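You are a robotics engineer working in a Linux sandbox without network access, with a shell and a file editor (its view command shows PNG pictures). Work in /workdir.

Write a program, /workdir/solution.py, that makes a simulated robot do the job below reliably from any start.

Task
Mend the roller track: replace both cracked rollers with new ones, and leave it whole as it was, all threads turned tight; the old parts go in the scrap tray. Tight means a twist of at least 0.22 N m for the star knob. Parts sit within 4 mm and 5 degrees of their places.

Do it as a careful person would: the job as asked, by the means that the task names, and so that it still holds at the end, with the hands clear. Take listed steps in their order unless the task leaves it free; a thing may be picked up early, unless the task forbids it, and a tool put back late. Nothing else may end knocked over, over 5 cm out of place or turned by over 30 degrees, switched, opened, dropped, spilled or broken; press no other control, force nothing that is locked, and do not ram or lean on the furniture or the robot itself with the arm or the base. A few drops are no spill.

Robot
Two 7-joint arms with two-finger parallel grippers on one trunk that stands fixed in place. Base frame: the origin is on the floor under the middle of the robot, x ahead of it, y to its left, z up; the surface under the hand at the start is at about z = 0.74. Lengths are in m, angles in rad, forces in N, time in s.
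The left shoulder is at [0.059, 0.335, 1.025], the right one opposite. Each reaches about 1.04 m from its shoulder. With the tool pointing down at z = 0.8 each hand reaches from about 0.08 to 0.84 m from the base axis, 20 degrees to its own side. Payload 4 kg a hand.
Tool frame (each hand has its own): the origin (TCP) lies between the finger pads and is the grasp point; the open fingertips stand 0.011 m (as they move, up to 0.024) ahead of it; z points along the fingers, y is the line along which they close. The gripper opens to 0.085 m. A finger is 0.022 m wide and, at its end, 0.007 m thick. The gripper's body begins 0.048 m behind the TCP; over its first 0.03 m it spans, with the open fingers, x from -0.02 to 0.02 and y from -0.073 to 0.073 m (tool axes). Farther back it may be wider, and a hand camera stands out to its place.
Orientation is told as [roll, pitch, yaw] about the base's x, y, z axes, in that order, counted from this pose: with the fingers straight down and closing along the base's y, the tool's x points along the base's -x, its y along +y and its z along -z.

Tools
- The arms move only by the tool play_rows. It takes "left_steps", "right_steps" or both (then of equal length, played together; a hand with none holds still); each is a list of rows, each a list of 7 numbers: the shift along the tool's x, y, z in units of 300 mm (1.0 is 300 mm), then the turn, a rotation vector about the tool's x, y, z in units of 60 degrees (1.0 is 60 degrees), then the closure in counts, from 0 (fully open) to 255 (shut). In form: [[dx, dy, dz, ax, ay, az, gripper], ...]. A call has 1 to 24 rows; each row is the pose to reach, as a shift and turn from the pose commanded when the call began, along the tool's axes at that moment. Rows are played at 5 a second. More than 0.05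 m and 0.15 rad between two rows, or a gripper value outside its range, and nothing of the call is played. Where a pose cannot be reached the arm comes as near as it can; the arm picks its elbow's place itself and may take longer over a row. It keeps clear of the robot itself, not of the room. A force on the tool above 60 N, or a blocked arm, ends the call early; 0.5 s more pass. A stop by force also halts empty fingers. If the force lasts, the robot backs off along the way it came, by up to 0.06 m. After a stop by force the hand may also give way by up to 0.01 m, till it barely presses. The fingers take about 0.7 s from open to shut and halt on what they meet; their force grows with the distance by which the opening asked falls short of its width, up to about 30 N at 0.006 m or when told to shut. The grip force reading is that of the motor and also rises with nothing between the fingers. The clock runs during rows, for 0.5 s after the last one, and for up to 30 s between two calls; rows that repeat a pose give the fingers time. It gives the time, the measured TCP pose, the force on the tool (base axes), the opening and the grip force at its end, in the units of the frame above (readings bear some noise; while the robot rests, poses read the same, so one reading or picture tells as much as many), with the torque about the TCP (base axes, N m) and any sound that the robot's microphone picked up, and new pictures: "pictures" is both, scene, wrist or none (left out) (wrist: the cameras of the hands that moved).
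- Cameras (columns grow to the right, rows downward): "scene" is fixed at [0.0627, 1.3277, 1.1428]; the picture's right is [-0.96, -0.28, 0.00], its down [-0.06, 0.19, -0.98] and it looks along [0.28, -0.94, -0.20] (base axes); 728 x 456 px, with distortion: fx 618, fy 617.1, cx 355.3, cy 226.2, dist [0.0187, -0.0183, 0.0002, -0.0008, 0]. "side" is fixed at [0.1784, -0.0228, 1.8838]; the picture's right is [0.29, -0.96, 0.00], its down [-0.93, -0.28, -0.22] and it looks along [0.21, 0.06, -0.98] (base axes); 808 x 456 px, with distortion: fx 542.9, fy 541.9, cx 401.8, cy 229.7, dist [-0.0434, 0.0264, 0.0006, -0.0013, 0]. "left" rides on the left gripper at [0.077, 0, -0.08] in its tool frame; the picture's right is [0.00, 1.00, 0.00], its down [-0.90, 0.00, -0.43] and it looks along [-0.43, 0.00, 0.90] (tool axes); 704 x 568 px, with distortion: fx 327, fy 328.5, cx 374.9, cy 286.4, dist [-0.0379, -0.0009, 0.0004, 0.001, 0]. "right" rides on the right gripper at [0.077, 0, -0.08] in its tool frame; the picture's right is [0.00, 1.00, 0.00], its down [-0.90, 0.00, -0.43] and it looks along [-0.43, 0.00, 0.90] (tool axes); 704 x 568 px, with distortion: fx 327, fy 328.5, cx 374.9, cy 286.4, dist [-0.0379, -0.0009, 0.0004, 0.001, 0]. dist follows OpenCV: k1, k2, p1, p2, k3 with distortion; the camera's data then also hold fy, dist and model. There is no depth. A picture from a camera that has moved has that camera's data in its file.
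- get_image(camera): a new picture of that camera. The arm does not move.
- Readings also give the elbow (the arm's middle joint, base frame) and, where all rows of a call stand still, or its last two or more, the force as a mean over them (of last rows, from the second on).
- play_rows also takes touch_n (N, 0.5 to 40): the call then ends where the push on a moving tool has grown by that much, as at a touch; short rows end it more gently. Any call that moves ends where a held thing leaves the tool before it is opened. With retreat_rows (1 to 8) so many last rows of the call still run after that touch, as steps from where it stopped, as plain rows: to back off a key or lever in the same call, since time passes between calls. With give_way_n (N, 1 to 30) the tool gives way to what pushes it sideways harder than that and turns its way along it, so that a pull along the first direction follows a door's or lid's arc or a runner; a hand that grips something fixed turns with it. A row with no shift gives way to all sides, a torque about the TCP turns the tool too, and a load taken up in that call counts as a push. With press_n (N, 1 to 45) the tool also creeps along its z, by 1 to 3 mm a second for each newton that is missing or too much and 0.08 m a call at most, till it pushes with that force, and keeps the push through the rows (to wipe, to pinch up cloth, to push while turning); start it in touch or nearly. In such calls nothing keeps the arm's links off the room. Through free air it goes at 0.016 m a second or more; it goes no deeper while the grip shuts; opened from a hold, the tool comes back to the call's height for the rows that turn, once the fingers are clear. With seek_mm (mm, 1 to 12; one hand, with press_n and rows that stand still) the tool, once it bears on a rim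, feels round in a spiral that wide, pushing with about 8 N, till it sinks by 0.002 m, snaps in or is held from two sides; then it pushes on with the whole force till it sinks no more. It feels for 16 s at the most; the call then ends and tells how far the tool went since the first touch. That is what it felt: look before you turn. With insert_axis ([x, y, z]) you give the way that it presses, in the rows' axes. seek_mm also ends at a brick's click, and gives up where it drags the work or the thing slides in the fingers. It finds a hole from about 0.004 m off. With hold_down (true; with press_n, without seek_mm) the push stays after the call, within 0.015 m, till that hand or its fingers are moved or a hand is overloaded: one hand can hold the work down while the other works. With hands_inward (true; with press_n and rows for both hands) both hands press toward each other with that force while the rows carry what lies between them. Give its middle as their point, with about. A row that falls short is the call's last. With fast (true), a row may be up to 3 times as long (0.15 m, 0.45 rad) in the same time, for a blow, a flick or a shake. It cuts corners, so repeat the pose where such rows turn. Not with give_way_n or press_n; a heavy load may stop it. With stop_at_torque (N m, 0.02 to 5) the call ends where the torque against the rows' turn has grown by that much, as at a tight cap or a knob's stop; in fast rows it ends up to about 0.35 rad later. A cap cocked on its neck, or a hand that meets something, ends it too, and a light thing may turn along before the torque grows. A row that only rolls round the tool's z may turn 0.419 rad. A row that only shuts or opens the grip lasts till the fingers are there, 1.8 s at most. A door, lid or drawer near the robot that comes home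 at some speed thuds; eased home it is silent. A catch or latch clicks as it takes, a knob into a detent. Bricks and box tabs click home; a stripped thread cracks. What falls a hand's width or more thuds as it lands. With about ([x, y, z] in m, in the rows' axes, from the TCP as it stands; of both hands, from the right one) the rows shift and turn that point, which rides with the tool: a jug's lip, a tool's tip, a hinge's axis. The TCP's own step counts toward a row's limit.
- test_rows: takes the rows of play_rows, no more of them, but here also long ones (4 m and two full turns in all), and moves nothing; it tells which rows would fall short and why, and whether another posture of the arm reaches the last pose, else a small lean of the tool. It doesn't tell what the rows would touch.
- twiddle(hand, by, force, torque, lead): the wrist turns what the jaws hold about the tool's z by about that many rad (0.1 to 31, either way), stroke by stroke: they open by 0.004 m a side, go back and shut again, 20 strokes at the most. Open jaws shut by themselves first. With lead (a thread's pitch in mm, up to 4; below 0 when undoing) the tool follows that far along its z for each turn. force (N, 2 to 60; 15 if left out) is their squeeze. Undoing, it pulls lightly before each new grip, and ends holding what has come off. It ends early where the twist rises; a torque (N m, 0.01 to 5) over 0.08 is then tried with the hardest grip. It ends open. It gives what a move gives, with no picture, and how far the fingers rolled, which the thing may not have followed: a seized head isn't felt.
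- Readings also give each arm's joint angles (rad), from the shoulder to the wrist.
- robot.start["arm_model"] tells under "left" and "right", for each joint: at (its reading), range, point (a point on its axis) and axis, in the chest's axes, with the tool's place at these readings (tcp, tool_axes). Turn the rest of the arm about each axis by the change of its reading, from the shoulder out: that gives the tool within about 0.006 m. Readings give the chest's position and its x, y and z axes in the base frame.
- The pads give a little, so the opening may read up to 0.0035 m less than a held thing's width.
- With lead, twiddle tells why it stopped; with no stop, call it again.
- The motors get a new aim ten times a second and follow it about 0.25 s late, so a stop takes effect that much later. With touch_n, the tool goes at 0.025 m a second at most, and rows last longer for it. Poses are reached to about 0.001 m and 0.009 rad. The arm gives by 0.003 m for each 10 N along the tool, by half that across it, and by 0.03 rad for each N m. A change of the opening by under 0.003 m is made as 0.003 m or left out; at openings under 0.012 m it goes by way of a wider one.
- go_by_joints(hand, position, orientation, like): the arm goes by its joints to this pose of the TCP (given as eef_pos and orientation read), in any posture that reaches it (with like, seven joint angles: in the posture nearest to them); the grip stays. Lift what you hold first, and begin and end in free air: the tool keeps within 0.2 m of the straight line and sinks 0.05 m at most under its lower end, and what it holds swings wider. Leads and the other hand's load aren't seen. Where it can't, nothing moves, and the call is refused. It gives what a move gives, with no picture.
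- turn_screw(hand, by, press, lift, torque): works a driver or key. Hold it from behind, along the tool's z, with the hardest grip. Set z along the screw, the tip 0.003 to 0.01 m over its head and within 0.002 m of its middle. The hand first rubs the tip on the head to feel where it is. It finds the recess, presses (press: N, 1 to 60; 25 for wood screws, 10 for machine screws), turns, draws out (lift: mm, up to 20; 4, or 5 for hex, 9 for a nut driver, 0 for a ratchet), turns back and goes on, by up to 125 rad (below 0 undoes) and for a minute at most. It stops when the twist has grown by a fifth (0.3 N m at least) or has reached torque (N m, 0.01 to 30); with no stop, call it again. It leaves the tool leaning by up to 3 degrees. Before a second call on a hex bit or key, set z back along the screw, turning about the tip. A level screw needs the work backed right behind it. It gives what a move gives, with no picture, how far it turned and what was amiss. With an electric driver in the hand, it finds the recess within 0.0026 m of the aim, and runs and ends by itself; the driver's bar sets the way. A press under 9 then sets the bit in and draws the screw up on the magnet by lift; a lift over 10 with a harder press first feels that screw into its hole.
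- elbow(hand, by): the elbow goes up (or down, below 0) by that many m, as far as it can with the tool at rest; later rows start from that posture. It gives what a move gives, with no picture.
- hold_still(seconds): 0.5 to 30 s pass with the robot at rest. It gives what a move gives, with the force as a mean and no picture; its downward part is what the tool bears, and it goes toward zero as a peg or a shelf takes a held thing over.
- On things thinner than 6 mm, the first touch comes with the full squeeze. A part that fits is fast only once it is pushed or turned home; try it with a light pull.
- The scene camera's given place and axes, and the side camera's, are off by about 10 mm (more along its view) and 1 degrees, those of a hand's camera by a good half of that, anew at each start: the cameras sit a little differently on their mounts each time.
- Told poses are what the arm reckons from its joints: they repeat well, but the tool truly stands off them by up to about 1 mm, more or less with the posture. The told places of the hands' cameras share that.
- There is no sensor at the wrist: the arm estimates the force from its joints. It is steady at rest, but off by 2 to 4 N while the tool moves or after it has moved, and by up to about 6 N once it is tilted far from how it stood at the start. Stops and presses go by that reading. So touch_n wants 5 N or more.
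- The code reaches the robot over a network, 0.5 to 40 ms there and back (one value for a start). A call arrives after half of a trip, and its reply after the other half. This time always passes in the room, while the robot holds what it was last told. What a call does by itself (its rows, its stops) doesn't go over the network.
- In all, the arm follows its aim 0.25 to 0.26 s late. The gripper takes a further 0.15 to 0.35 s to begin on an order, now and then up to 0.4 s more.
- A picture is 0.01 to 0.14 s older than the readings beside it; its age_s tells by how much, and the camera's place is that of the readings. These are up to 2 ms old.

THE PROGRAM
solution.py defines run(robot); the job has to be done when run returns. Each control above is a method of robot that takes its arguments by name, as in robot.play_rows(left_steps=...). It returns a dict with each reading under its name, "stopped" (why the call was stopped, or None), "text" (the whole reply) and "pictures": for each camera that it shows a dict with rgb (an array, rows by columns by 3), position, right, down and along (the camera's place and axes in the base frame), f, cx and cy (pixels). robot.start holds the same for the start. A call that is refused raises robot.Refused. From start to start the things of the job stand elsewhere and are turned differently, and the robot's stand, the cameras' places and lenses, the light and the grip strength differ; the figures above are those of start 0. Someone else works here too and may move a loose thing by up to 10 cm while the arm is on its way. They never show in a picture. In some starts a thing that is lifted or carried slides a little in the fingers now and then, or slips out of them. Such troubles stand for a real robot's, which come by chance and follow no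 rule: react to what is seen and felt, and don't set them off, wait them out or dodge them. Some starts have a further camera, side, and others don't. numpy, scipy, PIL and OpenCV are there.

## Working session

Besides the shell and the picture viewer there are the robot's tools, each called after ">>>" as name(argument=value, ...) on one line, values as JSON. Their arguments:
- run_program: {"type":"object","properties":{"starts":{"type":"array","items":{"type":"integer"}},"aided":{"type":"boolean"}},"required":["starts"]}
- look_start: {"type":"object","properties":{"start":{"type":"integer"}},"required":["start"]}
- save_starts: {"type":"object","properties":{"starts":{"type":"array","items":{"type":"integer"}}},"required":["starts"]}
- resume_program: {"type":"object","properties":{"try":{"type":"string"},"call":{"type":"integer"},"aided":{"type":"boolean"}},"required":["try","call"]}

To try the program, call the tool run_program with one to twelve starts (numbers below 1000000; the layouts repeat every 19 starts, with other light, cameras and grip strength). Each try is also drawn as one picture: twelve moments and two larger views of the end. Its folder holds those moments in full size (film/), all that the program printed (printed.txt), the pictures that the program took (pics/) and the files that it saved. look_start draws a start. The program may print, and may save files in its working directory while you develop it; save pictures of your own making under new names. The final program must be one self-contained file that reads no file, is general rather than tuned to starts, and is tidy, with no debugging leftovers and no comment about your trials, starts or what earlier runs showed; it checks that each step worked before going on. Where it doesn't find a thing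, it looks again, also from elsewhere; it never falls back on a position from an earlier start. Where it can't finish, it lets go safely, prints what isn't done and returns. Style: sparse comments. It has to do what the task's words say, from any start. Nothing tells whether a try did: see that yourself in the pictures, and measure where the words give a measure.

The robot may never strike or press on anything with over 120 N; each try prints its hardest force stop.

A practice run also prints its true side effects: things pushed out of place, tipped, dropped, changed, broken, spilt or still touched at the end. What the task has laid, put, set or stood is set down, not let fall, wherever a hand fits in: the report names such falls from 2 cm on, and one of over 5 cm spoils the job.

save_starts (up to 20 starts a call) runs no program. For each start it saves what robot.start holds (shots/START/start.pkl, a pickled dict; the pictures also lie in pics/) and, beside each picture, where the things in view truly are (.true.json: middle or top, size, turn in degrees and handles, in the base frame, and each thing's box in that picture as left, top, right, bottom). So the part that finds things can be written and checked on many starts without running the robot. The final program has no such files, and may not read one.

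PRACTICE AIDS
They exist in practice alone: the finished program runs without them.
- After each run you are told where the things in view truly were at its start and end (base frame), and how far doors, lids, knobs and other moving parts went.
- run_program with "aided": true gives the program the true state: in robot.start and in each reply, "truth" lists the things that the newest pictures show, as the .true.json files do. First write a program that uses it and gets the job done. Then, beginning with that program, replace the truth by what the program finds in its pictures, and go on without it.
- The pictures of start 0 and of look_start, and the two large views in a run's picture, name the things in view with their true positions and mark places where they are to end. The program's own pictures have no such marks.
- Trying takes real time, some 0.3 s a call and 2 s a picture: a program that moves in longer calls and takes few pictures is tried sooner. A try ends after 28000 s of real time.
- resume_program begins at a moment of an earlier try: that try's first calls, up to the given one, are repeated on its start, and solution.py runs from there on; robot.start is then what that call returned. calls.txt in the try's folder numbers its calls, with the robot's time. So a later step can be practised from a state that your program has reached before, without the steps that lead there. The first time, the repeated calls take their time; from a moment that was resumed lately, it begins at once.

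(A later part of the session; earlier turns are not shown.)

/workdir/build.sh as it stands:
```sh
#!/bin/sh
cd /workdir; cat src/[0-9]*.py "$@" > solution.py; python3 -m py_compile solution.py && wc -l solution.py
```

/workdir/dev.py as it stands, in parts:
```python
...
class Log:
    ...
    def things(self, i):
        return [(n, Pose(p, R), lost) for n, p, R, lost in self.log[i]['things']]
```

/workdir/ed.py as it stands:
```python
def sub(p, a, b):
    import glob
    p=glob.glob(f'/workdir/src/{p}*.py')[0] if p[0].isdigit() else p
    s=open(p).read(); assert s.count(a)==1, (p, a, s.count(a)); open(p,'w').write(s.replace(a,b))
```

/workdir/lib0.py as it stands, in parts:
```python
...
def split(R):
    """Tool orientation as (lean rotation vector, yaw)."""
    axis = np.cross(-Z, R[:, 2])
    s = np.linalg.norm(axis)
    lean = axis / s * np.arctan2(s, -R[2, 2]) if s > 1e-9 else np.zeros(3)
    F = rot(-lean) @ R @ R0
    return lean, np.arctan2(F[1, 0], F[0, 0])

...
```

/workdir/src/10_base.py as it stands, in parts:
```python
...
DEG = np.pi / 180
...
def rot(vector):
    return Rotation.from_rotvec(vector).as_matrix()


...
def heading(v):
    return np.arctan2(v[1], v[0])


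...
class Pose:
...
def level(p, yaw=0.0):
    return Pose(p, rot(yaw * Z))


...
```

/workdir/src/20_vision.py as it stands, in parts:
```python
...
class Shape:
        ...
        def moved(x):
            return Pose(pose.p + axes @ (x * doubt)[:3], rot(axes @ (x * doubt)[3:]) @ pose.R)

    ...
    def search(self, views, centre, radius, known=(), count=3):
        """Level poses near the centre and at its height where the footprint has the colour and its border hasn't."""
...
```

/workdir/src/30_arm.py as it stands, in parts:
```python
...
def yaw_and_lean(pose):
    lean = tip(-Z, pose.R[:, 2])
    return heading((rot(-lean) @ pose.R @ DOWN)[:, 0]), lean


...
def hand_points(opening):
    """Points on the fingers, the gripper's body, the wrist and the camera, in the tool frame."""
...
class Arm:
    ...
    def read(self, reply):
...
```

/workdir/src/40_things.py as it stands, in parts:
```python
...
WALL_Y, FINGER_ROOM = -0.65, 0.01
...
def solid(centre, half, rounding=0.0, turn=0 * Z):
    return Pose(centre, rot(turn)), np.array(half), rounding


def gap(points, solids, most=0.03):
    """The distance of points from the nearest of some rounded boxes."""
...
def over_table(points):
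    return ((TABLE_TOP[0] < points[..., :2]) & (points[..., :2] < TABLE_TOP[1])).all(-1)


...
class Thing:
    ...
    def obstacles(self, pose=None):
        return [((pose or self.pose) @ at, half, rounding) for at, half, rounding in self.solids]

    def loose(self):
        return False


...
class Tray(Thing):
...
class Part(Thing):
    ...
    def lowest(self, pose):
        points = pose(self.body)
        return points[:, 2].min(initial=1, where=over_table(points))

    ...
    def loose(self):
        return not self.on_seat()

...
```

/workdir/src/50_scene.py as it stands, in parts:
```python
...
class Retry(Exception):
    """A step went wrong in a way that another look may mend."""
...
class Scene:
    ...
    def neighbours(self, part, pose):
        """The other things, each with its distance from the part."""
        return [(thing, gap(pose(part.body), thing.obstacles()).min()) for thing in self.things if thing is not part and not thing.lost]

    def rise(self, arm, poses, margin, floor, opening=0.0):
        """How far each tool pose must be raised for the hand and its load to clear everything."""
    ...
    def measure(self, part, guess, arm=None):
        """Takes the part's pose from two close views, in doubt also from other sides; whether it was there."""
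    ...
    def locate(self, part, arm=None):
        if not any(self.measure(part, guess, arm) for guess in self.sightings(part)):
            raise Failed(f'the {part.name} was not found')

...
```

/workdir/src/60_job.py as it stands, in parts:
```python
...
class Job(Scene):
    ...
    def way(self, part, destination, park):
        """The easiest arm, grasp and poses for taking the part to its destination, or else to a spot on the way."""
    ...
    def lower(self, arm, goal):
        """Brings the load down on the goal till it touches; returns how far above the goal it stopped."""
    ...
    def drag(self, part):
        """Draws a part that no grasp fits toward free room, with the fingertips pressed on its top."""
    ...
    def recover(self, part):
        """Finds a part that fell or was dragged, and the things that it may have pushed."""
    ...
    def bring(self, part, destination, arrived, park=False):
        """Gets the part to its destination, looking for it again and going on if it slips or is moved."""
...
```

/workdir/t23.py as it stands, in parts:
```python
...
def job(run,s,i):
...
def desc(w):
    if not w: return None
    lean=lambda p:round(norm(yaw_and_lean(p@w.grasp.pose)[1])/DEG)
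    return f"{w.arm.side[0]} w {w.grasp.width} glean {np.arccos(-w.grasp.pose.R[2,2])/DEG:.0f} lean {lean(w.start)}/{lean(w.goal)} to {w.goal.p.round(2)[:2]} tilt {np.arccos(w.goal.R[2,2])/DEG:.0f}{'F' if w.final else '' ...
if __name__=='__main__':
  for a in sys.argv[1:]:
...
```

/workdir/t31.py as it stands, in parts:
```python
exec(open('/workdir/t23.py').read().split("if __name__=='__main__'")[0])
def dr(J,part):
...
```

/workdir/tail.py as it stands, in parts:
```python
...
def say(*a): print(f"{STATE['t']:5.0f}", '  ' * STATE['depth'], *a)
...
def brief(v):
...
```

```bash
cd /workdir && python3 - <<'E'
import glob,re,collections
H=collections.defaultdict(list)
for f in sorted(glob.glob('runs/02[5-9]*/log.txt')+glob.glob('runs/03*/log.txt')):
    cur=None
    for l in open(f):
        if ' carry <' in l: cur=(re.search(r'<(\D+?) \[',l)[1].split()[-1], 'True' in l.split('final')[-1], l.strip()[:150])
        if 'lay_aside' in l: cur=(cur[0] if cur else '?', False, 'aside')
        if 'hand_over' in l: cur=('rail',False,'ho')
        m=re.search(r'contact (\S+)',l)
        if m and cur and not cur[1]:
            h=float(m[1]); H[cur[0]].append(h)
            if abs(h)>3: print(f.split('/')[1],h,re.sub(' +',' ',cur[2]))
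for k,v in H.items(): print(k,len(v),min(v),max(v))
E
```

```text
027_start300 -6.2 470 carry <rail [100 0 65] yaw 90.1 tilt 1.9> left w 0.021 off [ 0. 0. -9.] lean 2/0 to [0.12 0.48 0.01] final False
030_start431 4.3 1764 carry <star knob [-118 -304 20] yaw -159.2 tilt 59.8> right w 0.04 off [3. 1. 2.] lean 30/30 to [-0.08 -0.48 0.01] final False
030_start431 5.3 1859 carry <star knob [ -69 -478 20] yaw -127.4 tilt 54.0> right w 0.0352 off [4. 0. 3.] lean 26/45 to [-0.08 -0.48 0.01] final False
031_start431 -3.7 1702 carry <star knob [ 126 -480 15] yaw 68.9 tilt 177.2> right w 0.019 off [ 7. 4. -9.] lean 54/37 to [ 0.06 -0.48 0.02] final False
031_start435 53.4 aside
031_start436 3.1 1435 carry <star knob [ 155 -304 16] yaw -85.5 tilt 178.7> right w 0.019 off [ 0. 0. -4.] lean 1/0 to [ 0.22 -0.46 0.01] final False
031_start436 3.9 1472 carry <star knob [ 225 -458 15] yaw -63.0 tilt 178.2> right w 0.019 off [ 0. 0. -0.] lean 2/0 to [ 0.22 -0.46 0.01] final False
031_start436 3.9 1509 carry <star knob [ 224 -462 15] yaw 59.7 tilt 178.7> right w 0.019 off [ 0. 0. -0.] lean 1/0 to [ 0.22 -0.46 0.01] final False
031_start436 4.0 1543 carry <star knob [ 224 -460 15] yaw 59.3 tilt 178.5> right w 0.019 off [ 0. 0. -0.] lean 2/0 to [ 0.22 -0.46 0.01] final False
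031_start436 4.2 1578 carry <star knob [ 225 -460 16] yaw 59.2 tilt 178.3> right w 0.019 off [ 0. 0. -0.] lean 2/0 to [ 0.22 -0.46 0.01] final False
031_start436 3.7 1615 carry <star knob [ 224 -460 15] yaw 59.8 tilt 178.7> right w 0.019 off [ 0. 0. -0.] lean 1/0 to [ 0.22 -0.46 0.01] final False
031_start436 3.9 1651 carry <star knob [ 225 -460 15] yaw 58.9 tilt 178.1> right w 0.019 off [ 0. 0. -0.] lean 2/0 to [ 0.22 -0.46 0.01] final False
031_start436 3.8 1686 carry <star knob [ 224 -461 15] yaw 60.3 tilt 178.3> right w 0.019 off [ 0. 0. -0.] lean 2/0 to [ 0.22 -0.46 0.01] final False
031_start436 3.4 1722 carry <star knob [ 225 -461 15] yaw 62.1 tilt 177.9> right w 0.019 off [ 0. 0. -0.] lean 2/0 to [ 0.22 -0.46 0.01] final False
031_start436 4.1 1758 carry <star knob [ 224 -461 15] yaw 59.5 tilt 178.2> right w 0.019 off [ 0. 0. -0.] lean 2/0 to [ 0.22 -0.46 0.01] final False
031_start436 3.9 1795 carry <star knob [ 225 -461 15] yaw 60.7 tilt 178.3> right w 0.019 off [ 0. 0. -0.] lean 2/0 to [ 0.22 -0.46 0.01] final False
031_start436 4.5 1831 carry <star knob [ 224 -461 16] yaw 62.3 tilt 178.1> right w 0.019 off [ 0. 0. -0.] lean 2/0 to [ 0.22 -0.46 0.01] final False
031_start436 3.8 1863 carry <star knob [ 223 -461 15] yaw 59.5 tilt 178.2> right w 0.019 off [ 0. 0. -0.] lean 2/0 to [ 0.22 -0.46 0.01] final False
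031_start436 -3.4 1900 carry <star knob [ 225 -461 15] yaw 63.3 tilt 178.6> right w 0.019 off [ 4. 2. -11.] lean 54/37 to [ 0.16 -0.48 0.02] final False
031_start438 3.1 1188 carry <star knob [ 166 -376 16] yaw -57.5 tilt 177.5> right w 0.019 off [ 0. 0. -0.] lean 2/0 to [ 0.22 -0.46 0.01] final False
031_start438 3.5 1255 carry <star knob [ 225 -460 15] yaw 59.6 tilt 177.8> right w 0.019 off [ 0. 0. -0.] lean 2/0 to [ 0.22 -0.46 0.01] final False
031_start440 -3.7 1274 carry <star knob [ 6 183 19] yaw -44.7 tilt 165.8> left w 0.019 off [ 7. 4. -9.] lean 49/37 to [0. 0.46 0.02] final False
031_start442 -3.3 1189 carry <star knob [-97 383 17] yaw -58.3 tilt 60.6> left w 0.04 off [-12. -7. -1.] lean 1/60 to [-0.06 0.46 0.01] final False
032_start504 14.7 505 carry <rail [-100 0 65] yaw 90.0 tilt 0.7> left w 0.021 off [ 0. 0. -9.] lean 1/0 to [0.14 0.46 0.01] final False
knob 186 -3.7 5.3
rail 144 -6.2 53.4
```

```bash
cd /workdir && python3 - <<'E'
from ed import sub
sub('50', '''        """The other things, each with its distance from the part."""
        return [(thing, gap(pose(part.body), thing.obstacles()).min()) for thing in self.things if thing is not part and not thing.lost]
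''', '''        """The things near the part, each with its distance from it."""
        others = [thing for thing in self.things if thing is not part and not thing.lost]
        gaps = [gap(pose(part.body), thing.obstacles(), NEAR).min() for thing in others]
        return [(thing, apart) for thing, apart in zip(others, gaps) if apart < NEAR]
''')
sub('50', '''HEIGHTS = (0.016, 0.038, 0.06, 0.088)
''', '''HEIGHTS, NEAR = (0.016, 0.038, 0.06, 0.088), 0.1
''')
sub('50', '''        above = min(part.lowest(pose), *(max(apart, 0) if thing.loose() else apart for thing, apart in self.neighbours(part, pose)))
''', '''        above = min([part.lowest(pose)] + [max(apart, 0) if thing.loose() else apart for thing, apart in self.neighbours(part, pose)])
''')
sub('60', '''            if apart < 0.1 and thing.loose():
                self.measure(thing, thing.pose)
''', '''            if thing.loose():
                self.measure(thing, thing.pose)
''')
sub('60', '''"""Finds a part that fell or was dragged, and the things that it may have pushed."""''', '''"""Finds a part that fell, was dragged or was missed, and the things round it that may have moved."""''')
sub('60', '''                if part.lost:
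                    self.recover(part)
''', '''                if part.lost or part.misses and not part.views:
                    self.recover(part)
''')
sub('60', '''        self.tray, self.booked = Tray(level(-0.33 * Y)), {}
''', '''        self.tray, self.booked, self.blocked = Tray(level(-0.33 * Y)), {}, []
''')
sub('60', '''        solids = self.obstacles(part) + [s for other, pose in self.booked.items() if other is not part for s in other.obstacles(pose)]
''', '''        booked = [piece for other, pose in self.booked.items() if other is not part for piece in other.obstacles(pose)]
        solids = self.obstacles(part) + booked + self.blocked
''')
sub('60', '''        else:
            self.lower(way.arm, way.goal)
''', '''        elif self.lower(way.arm, way.goal) > 0.009:
            self.blocked += part.obstacles(way.goal)
            raise Retry('something lies in the way')
''')
sub('60', '''self.rise(arm, [tcp], 0.005, 0.012)[0] * Z''', '''self.rise(arm, [tcp], 0.005, 0.035)[0] * Z''')
sub('60', '''        self.bring(part, self.at_seat, aside, park=True)
''', '''        way = self.way(part, self.at_seat, True)
        for thing, _ in self.neighbours(part, way.goal) if way else ():
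            if thing.loose():
                self.locate(thing)
        self.bring(part, self.at_seat, aside, park=True)
''')
E
grep -n "neighbours" -r src; sed -n '/def park/,/def scrap/p' src/60_job.py
```

```text
src/60_job.py:345:        for thing, apart in self.neighbours(part, part.pose):
src/60_job.py:384:        for thing, _ in self.neighbours(part, way.goal) if way else ():
src/50_scene.py:25:    def neighbours(self, part, pose):
src/50_scene.py:105:        above = min([part.lowest(pose)] + [max(apart, 0) if thing.loose() else apart for thing, apart in self.neighbours(part, pose)])
    def park(self, part):
        def aside(part):
            busy = [solid((0, 0, 0), (0.11, 0.16, 0.1)), (self.tray.pose, np.array([0.135, 0.07, 0.1]), 0)]
            return part.lowest(part.pose) < 0.008 and gap(part.pose(part.body), busy).min() > 0.008

        way = self.way(part, self.at_seat, True)
        for thing, _ in self.neighbours(part, way.goal) if way else ():
            if thing.loose():
                self.locate(thing)
        self.bring(part, self.at_seat, aside, park=True)
        self.booked.pop(part, None)

    def scrap(self, part):
```

```bash
cd /workdir && cat > x_block.py <<'E'

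# ---- development: stale beliefs on purpose
_park, _way, _neigh = Job.park, Job.way, Job.neighbours
def park(self, part):
    self.force = None
    knob = self.knobs[1]
    if part is self.knobs[0] or part is self.rails[1]:
        if part is self.rails[1]:
            knob = self.knobs[0]
        true = knob.pose
        knob.pose = true + np.array([0.06, 0.06, 0]) * (1 if part is self.knobs[0] else -1)
        blind = self.rng.random() < 0.7
        say('STALE', brief(knob), 'true', brief(true), 'blind', blind)
        if blind:
            self.force = true.p * (1, 1, 0) + (0.008 * X if part is self.knobs[0] else -self.rng.uniform(0.02, 0.14) * X)
            self.bring(part, self.at_seat, lambda p: p.lowest(p.pose) < 0.008 and p.pose.p[1] < -0.2 or p.pose.p[1] > 0.2, park=True)
            self.booked.pop(part, None)
            return
    _park(self, part)
def way(self, part, destination, park):
    w = _way(self, part, destination, park)
    if w and getattr(self, 'force', None) is not None and not self.blocked[self.nb:] and w.arm.side == 'right':
        w = w._replace(goal=Pose(self.force + w.goal.p[2] * Z, w.goal.R))
    return w
_carry = Job.carry
def carry(self, part, w):
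    self.force = None
    return _carry(self, part, w)
Job.park, Job.way, Job.carry = park, way, carry
_init2 = Job.__init__
def init2(self, robot):
    _init2(self, robot); self.rng = np.random.default_rng(int(robot.start['pictures']['left']['rgb'].sum())); self.nb = 99
Job.__init__ = init2
E
./build.sh tail.py x_block.py
```

```text
1517 solution.py
```

>>> run_program(starts=[520,521,522,523], aided=true)

```text
start 520: the program ran to its end; ended at 1376 s after 891 calls; force stops 0; side effects: none; picture: runs/033_start520/film.png
truly, at the start (base frame, m): roller middle [0.395, 0.11, 0.782], turned -90.0 degrees; roller middle [0.437, 0.385, 0.758], turned 173.0 degrees; roller middle [0.395, 0.006, 0.782], turned -90.0 degrees; roller middle [0.395, -0.046, 0.782], turned -90.0 degrees; roller middle [0.388, 0.243, 0.766], turned -108.0 degrees; roller middle [0.395, -0.15, 0.782], turned -90.0 degrees; guide rail middle [0.295, -0.02, 0.805], turned -90.0 degrees; guide rail middle [0.495, -0.02, 0.805], turned -90.0 degrees; star knob middle [0.295, -0.02, 0.832], turned -90.0 degrees; star knob middle [0.495, -0.02, 0.832], turned -90.0 degrees; cracked roller middle [0.395, 0.058, 0.782], turned -90.0 degrees; cracked roller middle [0.395, -0.098, 0.782], turned -90.0 degrees; track scrap top [0.395, -0.33, 0.744], turned -90.0 degrees; leaflet middle [0.678, -0.113, 0.873], turned -82.0 degrees; roller cradle middle [0.398, 0.273, 0.756], turned -108.0 degrees; scrap tray middle [0.395, -0.33, 0.757], turned -90.0 degrees
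truly, at the end (base frame, m): roller middle [0.395, 0.11, 0.782], turned -90.0 degrees; roller middle [0.395, 0.058, 0.782], turned 90.0 degrees; roller middle [0.395, 0.006, 0.782], turned -90.0 degrees; roller middle [0.395, -0.046, 0.782], turned -90.0 degrees; roller middle [0.395, -0.098, 0.782], turned -90.0 degrees; roller middle [0.395, -0.15, 0.782], turned -90.0 degrees; guide rail middle [0.295, -0.02, 0.805], turned -90.0 degrees; guide rail middle [0.495, -0.02, 0.805], turned -90.0 degrees; star knob middle [0.295, -0.02, 0.832], turned 97.0 degrees; star knob middle [0.495, -0.02, 0.832], turned 16.0 degrees; cracked roller middle [0.407, -0.305, 0.759], turned -90.0 degrees; cracked roller middle [0.407, -0.355, 0.759], turned -90.0 degrees; track scrap top [0.395, -0.33, 0.744], turned -90.0 degrees; scrap tray middle [0.395, -0.33, 0.757], turned -90.0 degrees; roller cradle middle [0.398, 0.273, 0.756], turned -108.0 degrees

start 521: the program ran to its end; ended at 1775 s after 1105 calls; force stops 0; side effects: none; picture: runs/033_start521/film.png
truly, at the start (base frame, m): roller middle [0.495, 0.21, 0.782], turned -90.0 degrees; roller middle [0.476, 0.507, 0.755], turned 68.0 degrees; roller middle [0.495, 0.106, 0.782], turned -90.0 degrees; roller middle [0.495, 0.054, 0.782], turned -90.0 degrees; roller middle [0.52, 0.29, 0.755], turned 93.0 degrees; roller middle [0.495, -0.05, 0.782], turned -90.0 degrees; guide rail middle [0.395, 0.08, 0.805], turned -90.0 degrees; guide rail middle [0.595, 0.08, 0.805], turned -90.0 degrees; star knob middle [0.395, 0.08, 0.832], turned -90.0 degrees; star knob middle [0.595, 0.08, 0.832], turned -90.0 degrees; cracked roller middle [0.495, 0.158, 0.782], turned -90.0 degrees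; cracked roller middle [0.495, 0.002, 0.782], turned -90.0 degrees; track scrap top [0.495, -0.23, 0.744], turned -90.0 degrees; roller cradle middle [0.473, 0.365, 0.756], turned -86.0 degrees; scrap tray middle [0.495, -0.23, 0.757], turned -90.0 degrees; leaflet middle [0.775, 0.12, 0.873], turned -93.0 degrees
truly, at the end (base frame, m): roller middle [0.495, 0.21, 0.782], turned -90.0 degrees; roller middle [0.495, 0.002, 0.782], turned 90.0 degrees; roller middle [0.495, 0.106, 0.782], turned -90.0 degrees; roller middle [0.495, 0.054, 0.782], turned -90.0 degrees; roller middle [0.495, 0.158, 0.782], turned 90.0 degrees; roller middle [0.495, -0.05, 0.782], turned -90.0 degrees; guide rail middle [0.395, 0.081, 0.805], turned -90.0 degrees; guide rail middle [0.646, -0.51, 0.753], turned 179.0 degrees; star knob middle [0.7, -0.319, 0.754], turned -120.0 degrees; star knob middle [0.64, 0.461, 0.754], turned -30.0 degrees; cracked roller middle [0.496, -0.253, 0.759], turned -90.0 degrees; cracked roller middle [0.495, -0.204, 0.759], turned -90.0 degrees; track scrap top [0.495, -0.23, 0.744], turned -90.0 degrees; scrap tray middle [0.495, -0.23, 0.757], turned -90.0 degrees; roller cradle middle [0.473, 0.365, 0.756], turned -86.0 degrees
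Stopped: the rail could not be placed. Not done: put the rails back; turn the knobs tight.

start 522: the program ran to its end; ended at 1492 s after 968 calls; force stops 0; side effects: none; picture: runs/033_start522/film.png
truly, at the start (base frame, m): roller middle [0.445, 0.21, 0.782], turned -90.0 degrees; roller middle [0.336, 0.368, 0.76], turned 172.0 degrees; roller middle [0.445, 0.106, 0.782], turned -90.0 degrees; roller middle [0.445, 0.054, 0.782], turned -90.0 degrees; roller middle [0.601, 0.23, 0.755], turned 12.0 degrees; roller middle [0.445, -0.05, 0.782], turned -90.0 degrees; guide rail middle [0.345, 0.08, 0.805], turned -90.0 degrees; guide rail middle [0.545, 0.08, 0.805], turned -90.0 degrees; star knob middle [0.345, 0.08, 0.832], turned -90.0 degrees; star knob middle [0.545, 0.08, 0.832], turned -90.0 degrees; cracked roller middle [0.445, 0.158, 0.782], turned -90.0 degrees; cracked roller middle [0.445, 0.002, 0.782], turned -90.0 degrees; track scrap top [0.445, -0.23, 0.744], turned -90.0 degrees; scrap tray middle [0.445, -0.23, 0.757], turned -90.0 degrees; roller cradle middle [0.37, 0.355, 0.756], turned -94.0 degrees
truly, at the end (base frame, m): roller middle [0.445, 0.21, 0.782], turned -90.0 degrees; roller middle [0.445, 0.003, 0.782], turned 90.0 degrees; roller middle [0.445, 0.106, 0.782], turned -90.0 degrees; roller middle [0.445, 0.054, 0.782], turned -90.0 degrees; roller middle [0.444, 0.158, 0.782], turned -90.0 degrees; roller middle [0.445, -0.05, 0.782], turned -90.0 degrees; guide rail middle [0.345, 0.08, 0.805], turned -90.0 degrees; guide rail middle [0.545, 0.08, 0.805], turned -90.0 degrees; star knob middle [0.345, 0.08, 0.832], turned 91.0 degrees; star knob middle [0.545, 0.08, 0.832], turned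 78.0 degrees; cracked roller middle [0.445, -0.253, 0.759], turned -90.0 degrees; cracked roller middle [0.446, -0.205, 0.759], turned -90.0 degrees; track scrap top [0.445, -0.23, 0.744], turned -90.0 degrees; scrap tray middle [0.445, -0.23, 0.757], turned -90.0 degrees; roller cradle middle [0.37, 0.355, 0.756], turned -94.0 degrees

start 523: the program ran to its end; ended at 1396 s after 886 calls; force stops 0; side effects: none; picture: runs/033_start523/film.png
truly, at the start (base frame, m): roller middle [0.495, 0.21, 0.782], turned -90.0 degrees; roller middle [0.441, 0.477, 0.758], turned 145.0 degrees; roller middle [0.495, 0.106, 0.782], turned -90.0 degrees; roller middle [0.495, 0.054, 0.782], turned -90.0 degrees; roller middle [0.457, 0.349, 0.766], turned -92.0 degrees; roller middle [0.495, -0.05, 0.782], turned -90.0 degrees; guide rail middle [0.395, 0.08, 0.805], turned -90.0 degrees; guide rail middle [0.595, 0.08, 0.805], turned -90.0 degrees; star knob middle [0.395, 0.08, 0.832], turned -90.0 degrees; star knob middle [0.595, 0.08, 0.832], turned -90.0 degrees; cracked roller middle [0.495, 0.158, 0.782], turned -90.0 degrees; cracked roller middle [0.495, 0.002, 0.782], turned -90.0 degrees; track scrap top [0.495, -0.23, 0.744], turned -90.0 degrees; roller cradle middle [0.458, 0.381, 0.756], turned -92.0 degrees; scrap tray middle [0.495, -0.23, 0.757], turned -90.0 degrees; leaflet middle [0.796, -0.018, 0.873], turned -82.0 degrees
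truly, at the end (base frame, m): roller middle [0.495, 0.21, 0.782], turned -90.0 degrees; roller middle [0.495, 0.158, 0.782], turned 90.0 degrees; roller middle [0.495, 0.106, 0.782], turned -90.0 degrees; roller middle [0.495, 0.054, 0.782], turned -90.0 degrees; roller middle [0.495, 0.003, 0.782], turned -90.0 degrees; roller middle [0.495, -0.05, 0.782], turned -90.0 degrees; guide rail middle [0.395, 0.08, 0.805], turned -90.0 degrees; guide rail middle [0.595, 0.08, 0.805], turned -90.0 degrees; star knob middle [0.395, 0.08, 0.832], turned 94.0 degrees; star knob middle [0.595, 0.08, 0.832], turned -50.0 degrees; cracked roller middle [0.496, -0.254, 0.759], turned -90.0 degrees; cracked roller middle [0.495, -0.205, 0.759], turned -90.0 degrees; track scrap top [0.495, -0.23, 0.744], turned -90.0 degrees; scrap tray middle [0.495, -0.23, 0.757], turned -90.0 degrees; roller cradle middle [0.458, 0.381, 0.756], turned -92.0 degrees
```

```bash
cd /workdir; for s in 520 521 522 523; do echo == $s; grep -E "STALE|!!!|lay_aside|contact (1|2|3)[0-9]|drag|hand_over" runs/033_start$s/log.txt | sed -E 's/ +/ /g' | cut -c1-170 | head -14; done; sed -E 's/ +/ /g' runs/033_start521/log.txt | awk '$1>=280' | grep -vE "roller" | cut -c1-200 | head -75
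```

```text
== 520
 282 STALE <star knob [ 265 -340 15] yaw 119.5 tilt 0.4> true [ 205 -400 15] blind False
 464 STALE <star knob [ 225 -460 15] yaw 120.1 tilt 0.5> true [ 285 -400 15] blind True
 506 contact 35.1 hold [-0. 0.4 14.2] off [-0.4 -0.3 35.1]
 506 !!! carry Retry something lies in the way picture 44
 506 lay_aside right
 950 !!! take Retry it is not where it was seen picture 108
== 521
 298 STALE <star knob [205 441 15] yaw 149.9 tilt 1.3> true [145 381 15] blind True
 466 !!! route Retry the hand did not get there picture 35
 466 lay_aside right
 494 STALE <star knob [ 145 -459 15] yaw 120.2 tilt 0.3> true [ 205 -399 15] blind True
 536 contact 28.5 hold [-0. -0.1 13. ] off [ 0.1 -0.2 28.5]
 536 !!! carry Retry something lies in the way picture 42
 536 lay_aside right
 921 !!! take Retry it is not where it was seen picture 102
 935 drag <rail [ 143 -585 13] yaw -0.8 tilt 0.4>
 984 drag <rail [ 143 -582 13] yaw -0.8 tilt 0.2>
 1007 drag <rail [ 144 -583 13] yaw -0.8 tilt 0.1>
 1030 drag <rail [ 144 -583 13] yaw -0.8 tilt 0.3>
 1053 drag <rail [ 145 -582 13] yaw -0.8 tilt 0.3>
 1075 drag <rail [ 145 -583 13] yaw -0.9 tilt 0.1>
== 522
 374 STALE <star knob [ 266 -341 15] yaw 119.9 tilt 1.8> true [ 206 -401 15] blind True
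 525 contact 28.3 hold [ 0.6 -0. 14.8] off [ 0.5 -0.2 28.3]
 525 !!! carry Retry something lies in the way picture 50
 525 lay_aside right
 548 STALE <star knob [ 85 -479 15] yaw 119.6 tilt 1.4> true [ 145 -419 15] blind False
 660 !!! route Retry it slipped out picture 68
== 523
 299 STALE <star knob [-35 560 15] yaw 150.3 tilt 1.0> true [-95 500 15] blind True
 471 !!! route Retry the hand did not get there picture 35
 471 lay_aside right
 501 STALE <star knob [ 145 -460 15] yaw 119.9 tilt 0.5> true [ 205 -400 15] blind True
 544 contact 29.4 hold [ 0.1 -0. 12.2] off [ 0.2 0. 29.4]
 544 !!! carry Retry something lies in the way picture 42
 544 lay_aside right
 289 contact -0.4 hold [-0.1 0.2 14.3] off [ 0.5 0.2 -0.4]
 298 located <star knob [145 381 15] yaw 149.9 tilt 1.3> marks [0.86, 0.7] err [ 0.3 -0.5 0.7] true yaw -30.0 tilt 0 picture 32
 298 STALE <star knob [205 441 15] yaw 149.9 tilt 1.3> true [145 381 15] blind True
 298 bring <star knob [-100 0 92] yaw 0.0 tilt 0.0> 
 309 located <star knob [-101 0 92] yaw -30.2 tilt 1.5> marks [0.87, 0.78] err [-0.8 0.1 -0.5] true yaw -90.0 tilt 0 picture 34
 309 carry <star knob [-101 0 92] yaw -30.2 tilt 1.5> right w 0.0352 off [ 0. 0. -8.] lean 0/0 to [0.15 0.38 0.01] final False
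 326 held 0.0352 err [0. 0. 0.5] true yaw -90.0 tilt 0
 443 stop right route star knob out of reach at [-0.001 0.172 0.093] w 0.0352 post [ 0.74 1.71 -1.99 0.99] q [ 0.93 1.4 0.15 0.03 -0.16 1.72 -1.97]
 448 stop right route star knob out of reach at [-0.003 0.171 0.112] w 0.0352 post [ 0.74 1.73 -1.99 0.99] q [ 0.94 1.36 0.32 0.04 -0.32 1.74 -1.97]
 448 unwind
 466 stop right route star knob out of reach at [-0.008 0.168 0.131] w 0.0352 post [ 0.74 1.77 -2. 0.98] q [ 0.93 1.35 0.04 0.03 -0.04 1.77 -1.98]
 466 !!! route Retry the hand did not get there picture 35
 466 lay_aside right
 484 contact -0.6 hold [ 0.3 0.1 13.8] off [ 0.2 0.4 -0.6]
 494 located <star knob [ 205 -399 15] yaw 120.2 tilt 0.3> marks [0.92, 0.89] err [-0.1 -0.5 0.5] true yaw -120.0 tilt 0 picture 38
 494 STALE <star knob [ 145 -459 15] yaw 120.2 tilt 0.3> true [ 205 -399 15] blind True
 494 bring <rail [100 0 65] yaw 90.0 tilt 0.0> 
 504 located <rail [100 0 65] yaw 90.0 tilt 0.2> marks [0.83, 0.87] err [-0.1 0. 0.3] true yaw -90.0 tilt 0 picture 40
 504 carry <rail [100 0 65] yaw 90.0 tilt 0.2> right w 0.021 off [ 0. 0. -9.] lean 0/0 to [ 0.15 -0.4 0.01] final False
 520 held 0.0208 err [-0.1 0.1 0.3] true yaw -90.0 tilt 0
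 536 contact 28.5 hold [-0. -0.1 13. ] off [ 0.1 -0.2 28.5]
 536 !!! carry Retry something lies in the way picture 42
 536 lay_aside right
 550 contact 0.7 hold [-0.8 0.1 13.2] off [-0.6 -0.4 0.7]
 560 located <rail [ 84 -520 13] yaw -0.1 tilt 0.6> marks [0.85, 0.97] err [ 0.3 -0.2 0.4] true yaw 180.0 tilt 0 picture 45
 571 candidates -> [(0.86, [146, 381, 14], 1)]
 586 located <star knob [146 381 15] yaw -90.0 tilt 1.3> marks [0.83, 0.77] err [ 0.5 -0.3 0.7] true yaw -30.0 tilt 0 picture 49
 594 bring <rail [-100 0 65] yaw 90.0 tilt 0.0> 
 603 located <rail [-100 0 65] yaw 89.9 tilt 0.4> marks [0.87, 0.94] err [-0.2 0.1 -0. ] true yaw -90.0 tilt 0 picture 53
 603 carry <rail [-100 0 65] yaw 89.9 tilt 0.4> left w 0.021 off [ 0. 0. -9.] lean 0/0 to [0.1 0.48 0.01] final False
 618 held 0.0213 err [-0.2 0.3 -0. ] true yaw -90.0 tilt 0
 636 contact 0.1 hold [-0.4 0.1 14.7] off [ 0.7 -0. 0.1]
 645 located <rail [106 480 13] yaw 165.0 tilt 0.3> marks [0.96, 0.95] err [0.7 0.1 0.2] true yaw -15.0 tilt 0 picture 57
 669 held 0.0293 err [0.3 0.1 0.2] true yaw -90.0 tilt 0
 684 contact 1.1 hold [ 0.7 0.1 11.9] off [ 0.6 -0.2 1.1]
 698 fixture <Tray [ 0 -310 0] yaw 0.0> True
 719 held 0.0293 err [ 0.3 -0.1 0.4] true yaw -90.0 tilt 0
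 734 contact 0.9 hold [-0.1 0.1 13.3] off [0.4 0.4 0.9]
 749 fixture <Tray [ 0 -310 0] yaw 0.2> True
 771 held 0.0293 err [ 0.9 -0. -0.4] true yaw 68.0 tilt 0
 787 contact 0.9 hold [-0.2 0.1 12.9] off [-0.2 -0.4 0.9]
 815 held 0.0293 err [ 1. -0.7 -0.3] true yaw 93.0 tilt 0
 829 contact 0.5 hold [ 0. 0.1 17.5] off [-0.3 -0. 0.5]
 858 bring <rail [106 480 13] yaw 165.0 tilt 0.3> 
 865 located <rail [106 480 13] yaw 165.0 tilt 0.3> marks [0.95, 0.96] err [0.8 0.2 0.3] true yaw -15.0 tilt 0 picture 95
 865 carry <rail [106 480 13] yaw 165.0 tilt 0.3> left w 0.021 off [ 0. 0. -9.] lean 0/0 to [-0.1 0. 0.06] final True
 880 held 0.0208 err [0.8 0.1 0.2] true yaw -15.0 tilt 0
 898 contact -0.1 hold [ 0.7 0.1 14.4] off [-0.3 1. -0.1]
 906 located <rail [-100 1 65] yaw 90.0 tilt 0.5> marks [0.83, 0.93] err [-0.4 0. -0.2] true yaw -90.0 tilt 0 picture 99
 906 bring <rail [ 84 -520 13] yaw -0.1 tilt 0.6> 
 917 located <rail [ 84 -520 13] yaw -0.1 tilt 0.6> marks [0.97, 0.83] err [ 0.1 -0.4 0.2] true yaw 180.0 tilt 0 picture 101
 917 carry <rail [ 84 -520 13] yaw -0.1 tilt 0.6> right w 0.021 off [ 0. 0. -9.] lean 1/0 to [0.1 0. 0.06] final True
 921 !!! take Retry it is not where it was seen picture 102
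 927 candidates -> [(0.93, [143, -586, 13], 0)]
 935 located <rail [ 143 -585 13] yaw -0.8 tilt 0.4> marks [0.98, 0.98] err [-0.2 -0.4 0.2] true yaw 179.0 tilt 0 picture 106
 935 drag <rail [ 143 -585 13] yaw -0.8 tilt 0.4>
 958 located <rail [ 143 -582 13] yaw -0.8 tilt 0.2> marks [0.97, 0.98] err [-0.7 -0.3 0.2] true yaw 179.0 tilt 0 picture 108
 964 candidates -> [(0.86, [205, -399, 13], 0), (0.43, [205, -399, 29], 180)]
 984 drag <rail [ 143 -582 13] yaw -0.8 tilt 0.2>
 1007 located <rail [ 144 -583 13] yaw -0.8 tilt 0.1> marks [0.97, 0.98] err [-0.1 -0. 0.3] true yaw 179.0 tilt 0 picture 114
 1007 drag <rail [ 144 -583 13] yaw -0.8 tilt 0.1>
 1030 located <rail [ 144 -583 13] yaw -0.8 tilt 0.3> marks [0.97, 0.98] err [-0.1 -0.1 0.3] true yaw 179.0 tilt 0 picture 116
 1030 drag <rail [ 144 -583 13] yaw -0.8 tilt 0.3>
 1053 located <rail [ 145 -582 13] yaw -0.8 tilt 0.3> marks [0.97, 0.98] err [-0.3 -0.8 0.4] true yaw 179.0 tilt 0 picture 118
 1053 drag <rail [ 145 -582 13] yaw -0.8 tilt 0.3>
 1075 located <rail [ 145 -583 13] yaw -0.9 tilt 0.1> marks [0.97, 0.98] err [ 0.2 -0.6 0.1] true yaw 179.0 tilt 0 picture 120
 1075 drag <rail [ 145 -583 13] yaw -0.9 tilt 0.1>
 1098 located <rail [ 145 -588 13] yaw -0.9 tilt 0.2> marks [0.97, 0.98] err [ 0.1 -0.5 0.3] true yaw 179.0 tilt 0 picture 122
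 1098 drag <rail [ 145 -588 13] yaw -0.9 tilt 0.2>
 1120 located <rail [ 145 -588 14] yaw -0.8 tilt 0.2> marks [0.97, 0.98] err [-0.1 -0.3 0.5] true yaw 179.0 tilt 0 picture 124
 1120 drag <rail [ 145 -588 14] yaw -0.8 tilt 0.2>
 1143 located <rail [ 145 -587 13] yaw -0.9 tilt 0.3> marks [0.97, 0.98] err [-0.9 -0.5 0.2] true yaw 179.0 tilt 0 picture 126
 1143 drag <rail [ 145 -587 13] yaw -0.9 tilt 0.3>
 1165 located <rail [ 145 -587 13] yaw -0.9 tilt 0.3> marks [0.97, 0.98] err [-0.7 -0.5 0.1] true yaw 179.0 tilt 0 picture 128
 1165 drag <rail [ 145 -587 13] yaw -0.9 tilt 0.3>
```

```bash
cd /workdir && awk '$1>=935 && $1<=1010' runs/033_start521/q.txt | sed -E 's/ +/ /g' | cut -c1-120 | grep -v locate | head -40; cat > t33.py <<'E'
exec(open('/workdir/t23.py').read().split("if __name__=='__main__'")[0])
def dr(J,part):
    J.travel=lambda arm,t,o: (print('   drag',arm.side,(t.p*1000).round(),round(yaw_and_lean(t)[0]/DEG),yaw_and_lean(t)[1], sys._getframe(1).f_locals['shift']*1000),1/0)
    try: J.drag(part)
    except Exception as e: print('  ',repr(e))
for i in (107,114,116,122):
    L,J=job('033',521,i); part=J.rails[1]; print(part.pose.p*1000, desc(J.way(part,J.at_seat,False))); dr(J,part)
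E
OMP_NUM_THREADS=1 python3 t33.py; grep -n "" runs/033_start521/calls.txt | awk -F'[: ]+' '1' | sed -n '590,606p' | cut -c1-260
```

```text
942 right play route [ 0.15 -0.57 0.1 ] q [-0.35 0.91 -0.19 1.13 0.16 1.12 -0.28] elbow [ 0.31 -0.12 0.26] top [ 0.32 -0
944 right play route [ 0.15 -0.59 0.09] q [-0.27 0.9 0.02 1.15 0. 1.09 -1.03] elbow [ 0.32 -0.09 0.26] top [ 0.32 -0.09 
945 right play drag rail [ 0.15 -0.59 0.09] q [-0.26 0.9 0.04 1.17 0.01 1.07 -1.04] elbow [ 0.32 -0.09 0.26] top [ 0.32 
948 right play drag rail [ 0.15 -0.56 0.05] q [-0.22 0.94 0.04 1.23 0. 0.97 -1.09] elbow [ 0.33 -0.08 0.25] top [ 0.33 -
951 right play drag rail [ 0.15 -0.56 0.09] q [-0.22 0.89 0.04 1.2 0. 1.05 -1.08] elbow [ 0.32 -0.08 0.27] top [ 0.32 -0
954 right play route [ 0.14 -0.53 0.1 ] q [-0.27 0.85 -0.14 1.23 0.14 1.06 -0.49] elbow [ 0.3 -0.09 0.28] top [ 0.31 -0.
956 right play route [ 0.13 -0.51 0.11] q [-0.32 0.83 -0.29 1.26 0.24 1.08 0. ] elbow [ 0.29 -0.1 0.28] top [ 0.3 -0.05 
958 right play route [ 0.13 -0.55 0.11] q [-0.4 0.85 -0.31 1.23 0.26 1.1 0.07] elbow [ 0.29 -0.13 0.28] top [ 0.3 -0.08 
960 right play route [ 0.15 -0.54 0.11] q [-0.27 1.1 -0.25 0.7 0.23 1.61 0.02] elbow [ 0.36 -0.11 0.19] top [ 0.37 -0.07
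961 right play bring rail [ 0.15 -0.54 0.11] q [-0.27 1.1 -0.25 0.7 0.23 1.61 0.02] elbow [ 0.36 -0.11 0.19] top [ 0.37 
963 right play route [ 0.17 -0.39 0.11] q [-0.05 1.1 -0.25 0.7 0.18 1.6 -0.2 ] elbow [ 0.37 -0.02 0.19] top [0.37 0.01 0
964 right play bring rail [ 0.17 -0.39 0.11] q [-0.05 1.1 -0.25 0.7 0.18 1.6 -0.2 ] elbow [ 0.37 -0.02 0.19] top [0.37 0
980 right play route [ 0.16 -0.34 0.13] q [ 0.1 1.05 -0.36 0.79 0.48 1.59 0.55] elbow [0.36 0.03 0.21] top [0.35 0.08 0.
980 right play bring rail [ 0.16 -0.34 0.13] q [ 0.1 1.05 -0.36 0.79 0.48 1.6 0.54] elbow [0.36 0.03 0.21] top [0.35 0.0
983 right play route [ 0.25 -0.43 0.16] q [-0.03 0.98 -0.33 0.84 0.55 1.3 0.63] elbow [ 0.35 -0.02 0.24] top [0.34 0.03 
984 right play bring rail [ 0.25 -0.43 0.16] q [-0.03 0.98 -0.33 0.85 0.55 1.3 0.63] elbow [ 0.35 -0.02 0.24] top [0.34 
990 right play route [ 0.19 -0.51 0.12] q [-0.18 0.9 -0.19 1.08 0.29 1.13 -0.26] elbow [ 0.32 -0.07 0.26] top [ 0.32 -0.
993 right play route [ 0.15 -0.58 0.09] q [-0.28 0.9 0.03 1.16 -0.01 1.08 -1.03] elbow [ 0.32 -0.1 0.26] top [ 0.32 -0.0
994 right play drag rail [ 0.15 -0.59 0.09] q [-0.27 0.9 0.04 1.18 -0. 1.06 -1.04] elbow [ 0.32 -0.09 0.26] top [ 0.32 -
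997 right play drag rail [ 0.15 -0.56 0.05] q [-0.22 0.93 0.04 1.24 -0.01 0.96 -1.08] elbow [ 0.33 -0.08 0.25] top [ 0.3
1000 right play drag rail [ 0.15 -0.56 0.09] q [-0.22 0.88 0.04 1.21 -0.02 1.04 -1.07] elbow [ 0.32 -0.08 0.27] top [ 0.
1003 right play route [ 0.14 -0.53 0.1 ] q [-0.27 0.85 -0.13 1.25 0.12 1.05 -0.49] elbow [ 0.3 -0.09 0.28] top [ 0.31 -0
1004 right play route [ 0.13 -0.51 0.11] q [-0.32 0.83 -0.28 1.27 0.23 1.07 0. ] elbow [ 0.29 -0.1 0.29] top [ 0.3 -0.05
1007 right play route [ 0.13 -0.55 0.11] q [-0.4 0.85 -0.3 1.24 0.25 1.09 0.06] elbow [ 0.29 -0.13 0.28] top [ 0.3 -0.08
[ 142.76 -585.43   13.22] None
   drag right [ 143. -592.   90.] 103 [ 0. -0.  0.] [ 0. 28.  0.]
   ZeroDivisionError('division by zero')
[ 143.87 -583.     13.34] None
   drag right [ 144. -590.   90.] 103 [ 0. -0.  0.] [ 0. 28.  0.]
   ZeroDivisionError('division by zero')
[ 143.92 -583.14   13.28] None
   drag right [ 144. -590.   90.] 103 [ 0. -0.  0.] [ 0. 28.  0.]
   ZeroDivisionError('division by zero')
[ 145.13 -588.48   13.29] None
   drag right [ 145. -595.   90.] 103 [ 0. -0.  0.] [ 0. 28.  0.]
   ZeroDivisionError('division by zero')
590:590 844.9 s get_image
591:591 846.9 s play_rows
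592:592 847.6 s play_rows
593:593 847.6 s get_image
594:594 849.2 s play_rows
595:595 849.9 s play_rows
596:596 849.9 s get_image
597:597 851.9 s play_rows
598:598 852.6 s play_rows
599:599 852.6 s get_image
600:600 854.6 s play_rows
601:601 855.3 s play_rows
602:602 855.3 s get_image
603:603 857.3 s play_rows
604:604 858.0 s play_rows
605:605 858.0 s get_image
606:606 861.3 s play_rows
```

```bash
cd /workdir && python3 - <<'E'
from ed import sub
sub('40', '''    grasps += [grasp(x * X, 0.007, 0.026,''', '''    grasps += [grasp(x * X, 0.002, 0.021, abs(x) * 40 + abs(roll) / 3, False, lean, spin, roll) for x in both_ways(0, 0.07, 0.11)
               for lean in both_ways(0, 20) for spin in (0, 180) for roll in both_ways(12, 22)]
    grasps += [grasp(x * X, 0.007, 0.026,''')
sub('40', '''def grasp(point''', '''def in_the_open(points):
    """Whether all of some points are clear of the table and the wall."""
    return (points[..., 2].min(-1) > 0.0025) & (points[..., 1].min(-1) > WALL_Y)


def grasp(point''')
sub('60', '''            free = (points[..., 2].min(1) > 0.0025) & (points[..., 1].min(1) > WALL_Y)
            room = np.full(len(ks), -1.0)
''', '''            free, room = in_the_open(points), np.full(len(ks), -1.0)
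''')
sub('60', '''        roomy = [extra for extra in (0.024, 0.017) if gap(tcp(hand_points(grasp.width + extra)), solids).min() > 0.004]
''', '''        hands = {extra: tcp(hand_points(grasp.width + extra)) for extra in (0.024, 0.017)}
        roomy = [extra for extra, points in hands.items() if in_the_open(points) and gap(points, solids).min() > 0.004]
''')
E
cat > t34.py <<'E'
exec(open('/workdir/t23.py').read().split("if __name__=='__main__'")[0])
rng=np.random.default_rng(int(sys.argv[1])); seen=set(); bad=n=0
for d in sorted(glob.glob('runs/028_*')+glob.glob('runs/032_*')+glob.glob('runs/026_*')):
    run,s=d[5:8],int(d.split('start')[1])
    if s%19 in seen or (s%19)%2!=int(sys.argv[1])%2: continue
    seen.add(s%19); L=Log(run,s); i=[k for k,l in enumerate(L.log) if 'cracked' in l['tag']][0]; L,J=job(run,s,i)
    rollers=[t for t in J.things if isinstance(t,Roller)]; spares=[t for t in rollers if t.pose.p[2]<.035]
    old=[t for t in rollers if abs(abs(t.pose.p[1])-.078)<.005 and t.pose.p[2]>.035]
    for t,o in zip(spares,old): t.seat=o.pose; o.lost=True
    for t in rollers:
        if t not in spares: t.seat=t.pose
    out=[]
    for part in spares+J.rails+J.knobs:
        home=part.pose
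        for k in range(14):
            a=rng.uniform(0,2*np.pi); p=home.p+rng.uniform(.06,.1)*rot(a*Z)@X
            pose=level(p*(1,1,0),heading(home.R[:,0])+rng.uniform(-.1,.1)); pose=pose+-pose(part.body)[:,2].min()*Z
            part.pose=home
            solids=[x for t in J.things[1:] if t is not part and not t.lost for x in t.obstacles()]+J.things[0].obstacles()[:-2]+[solid((0.33,0,0),(.09,.25,.1))]
            if not over_table(pose(part.body)).all() or gap(pose(part.body),solids).min()<.005 or (abs(p[0])<.1 and -.38<p[1]<.16): continue
            part.pose=pose; n+=1
            try: w=J.way(part,J.at_seat,False)
            except Failed as e: w=None
            if not w: bad+=1; out.append((type(part).__name__,(p[:2]*1000).round().tolist(),round(heading(pose.R[:,0])/DEG)))
        part.pose=home
    print(s%19,L.c0[:2].round(2),out,flush=True)
print(bad,n)
E
OMP_NUM_THREADS=1 python3 t33.py; (OMP_NUM_THREADS=1 python3 t34.py 0 > o0.txt 2>&1 & OMP_NUM_THREADS=1 python3 t34.py 1 > o1.txt 2>&1; wait); cat o0.txt o1.txt
```

```text
[ 142.76 -585.43   13.22] r w 0.021 glean 12 lean 12/12 to [ 0.08 -0.52] tilt 0
   drag right [ 143. -592.   90.] 103 [ 0. -0.  0.] [ 0. 28.  0.]
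   ZeroDivisionError('division by zero')
[ 143.87 -583.     13.34] r w 0.021 glean 12 lean 12/12 to [ 0.12 -0.5 ] tilt 0
   drag right [ 144. -590.   90.] 103 [ 0. -0.  0.] [ 0. 28.  0.]
   ZeroDivisionError('division by zero')
[ 143.92 -583.14   13.28] r w 0.021 glean 12 lean 12/12 to [ 0.12 -0.5 ] tilt 0
   drag right [ 144. -590.   90.] 103 [ 0. -0.  0.] [ 0. 28.  0.]
   ZeroDivisionError('division by zero')
[ 145.13 -588.48   13.29] r w 0.021 glean 12 lean 12/12 to [ 0.12 -0.5 ] tilt 0
   drag right [ 145. -595.   90.] 103 [ 0. -0.  0.] [ 0. 28.  0.]
   ZeroDivisionError('division by zero')
12 [0.5  0.08] [('Knob', [238.0, -320.0], 117), ('Knob', [195.0, 324.0], 146)]
14 [0.4  0.08] [('Knob', [336.0, -333.0], 121), ('Knob', [358.0, -327.0], 121), ('Knob', [233.0, -318.0], 123)]
16 [0.64 0.03] [('Roller', [204.0, 161.0], -92), ('Roller', [194.0, 166.0], -95), ('Roller', [186.0, 251.0], -91), ('Roller', [210.0, 173.0], -92), ('Roller', [213.0, 250.0], -88), ('Roller', [165.0, 127.0], -95)]
4 [0.55 0.03] []
8 [0.5  0.08] [('Knob', [196.0, -325.0], 124), ('Knob', [240.0, -328.0], 116), ('Knob', [211.0, -318.0], 125), ('Knob', [182.0, 318.0], 151)]
10 [0.5  0.08] [('Knob', [251.0, -320.0], 122)]
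18 [0.4  0.03] [('Knob', [243.0, -313.0], 117), ('Knob', [329.0, -318.0], 120), ('Knob', [318.0, -340.0], 122), ('Knob', [236.0, -334.0], 123), ('Knob', [188.0, -309.0], 118), ('Knob', [189.0, -320.0], 123), ('Knob', [205.0, -329.0], 119)]
6 [ 0.5  -0.02] []
23 333
11 [0.55 0.08] []
13 [0.5  0.03] [('Knob', [181.0, -304.0], 117), ('Knob', [193.0, -315.0], 124), ('Knob', [226.0, -320.0], 123)]
15 [ 0.5  -0.07] [('Knob', [265.0, -350.0], 116), ('Knob', [258.0, -335.0], 124), ('Knob', [238.0, -309.0], 125)]
3 [0.55 0.03] [('Roller', [176.0, 83.0], -84), ('Roller', [201.0, 228.0], -83), ('Roller', [206.0, 225.0], -90), ('Roller', [165.0, 73.0], -83), ('Roller', [165.0, 221.0], -85), ('Roller', [154.0, 82.0], -82)]
5 [ 0.55 -0.07] []
9 [0.44 0.08] [('Roller', [162.0, 72.0], -73), ('Roller', [193.0, 202.0], -79), ('Roller', [170.0, 211.0], -75), ('Roller', [193.0, 220.0], -76), ('Roller', [169.0, 228.0], -83)]
7 [ 0.4  -0.02] [('Knob', [297.0, -331.0], 121), ('Knob', [373.0, -345.0], 122), ('Knob', [332.0, -328.0], 116), ('Knob', [246.0, -336.0], 119)]
17 [ 0.4  -0.02] [('Knob', [290.0, -312.0], 122), ('Knob', [246.0, -318.0], 124)]
23 331
```

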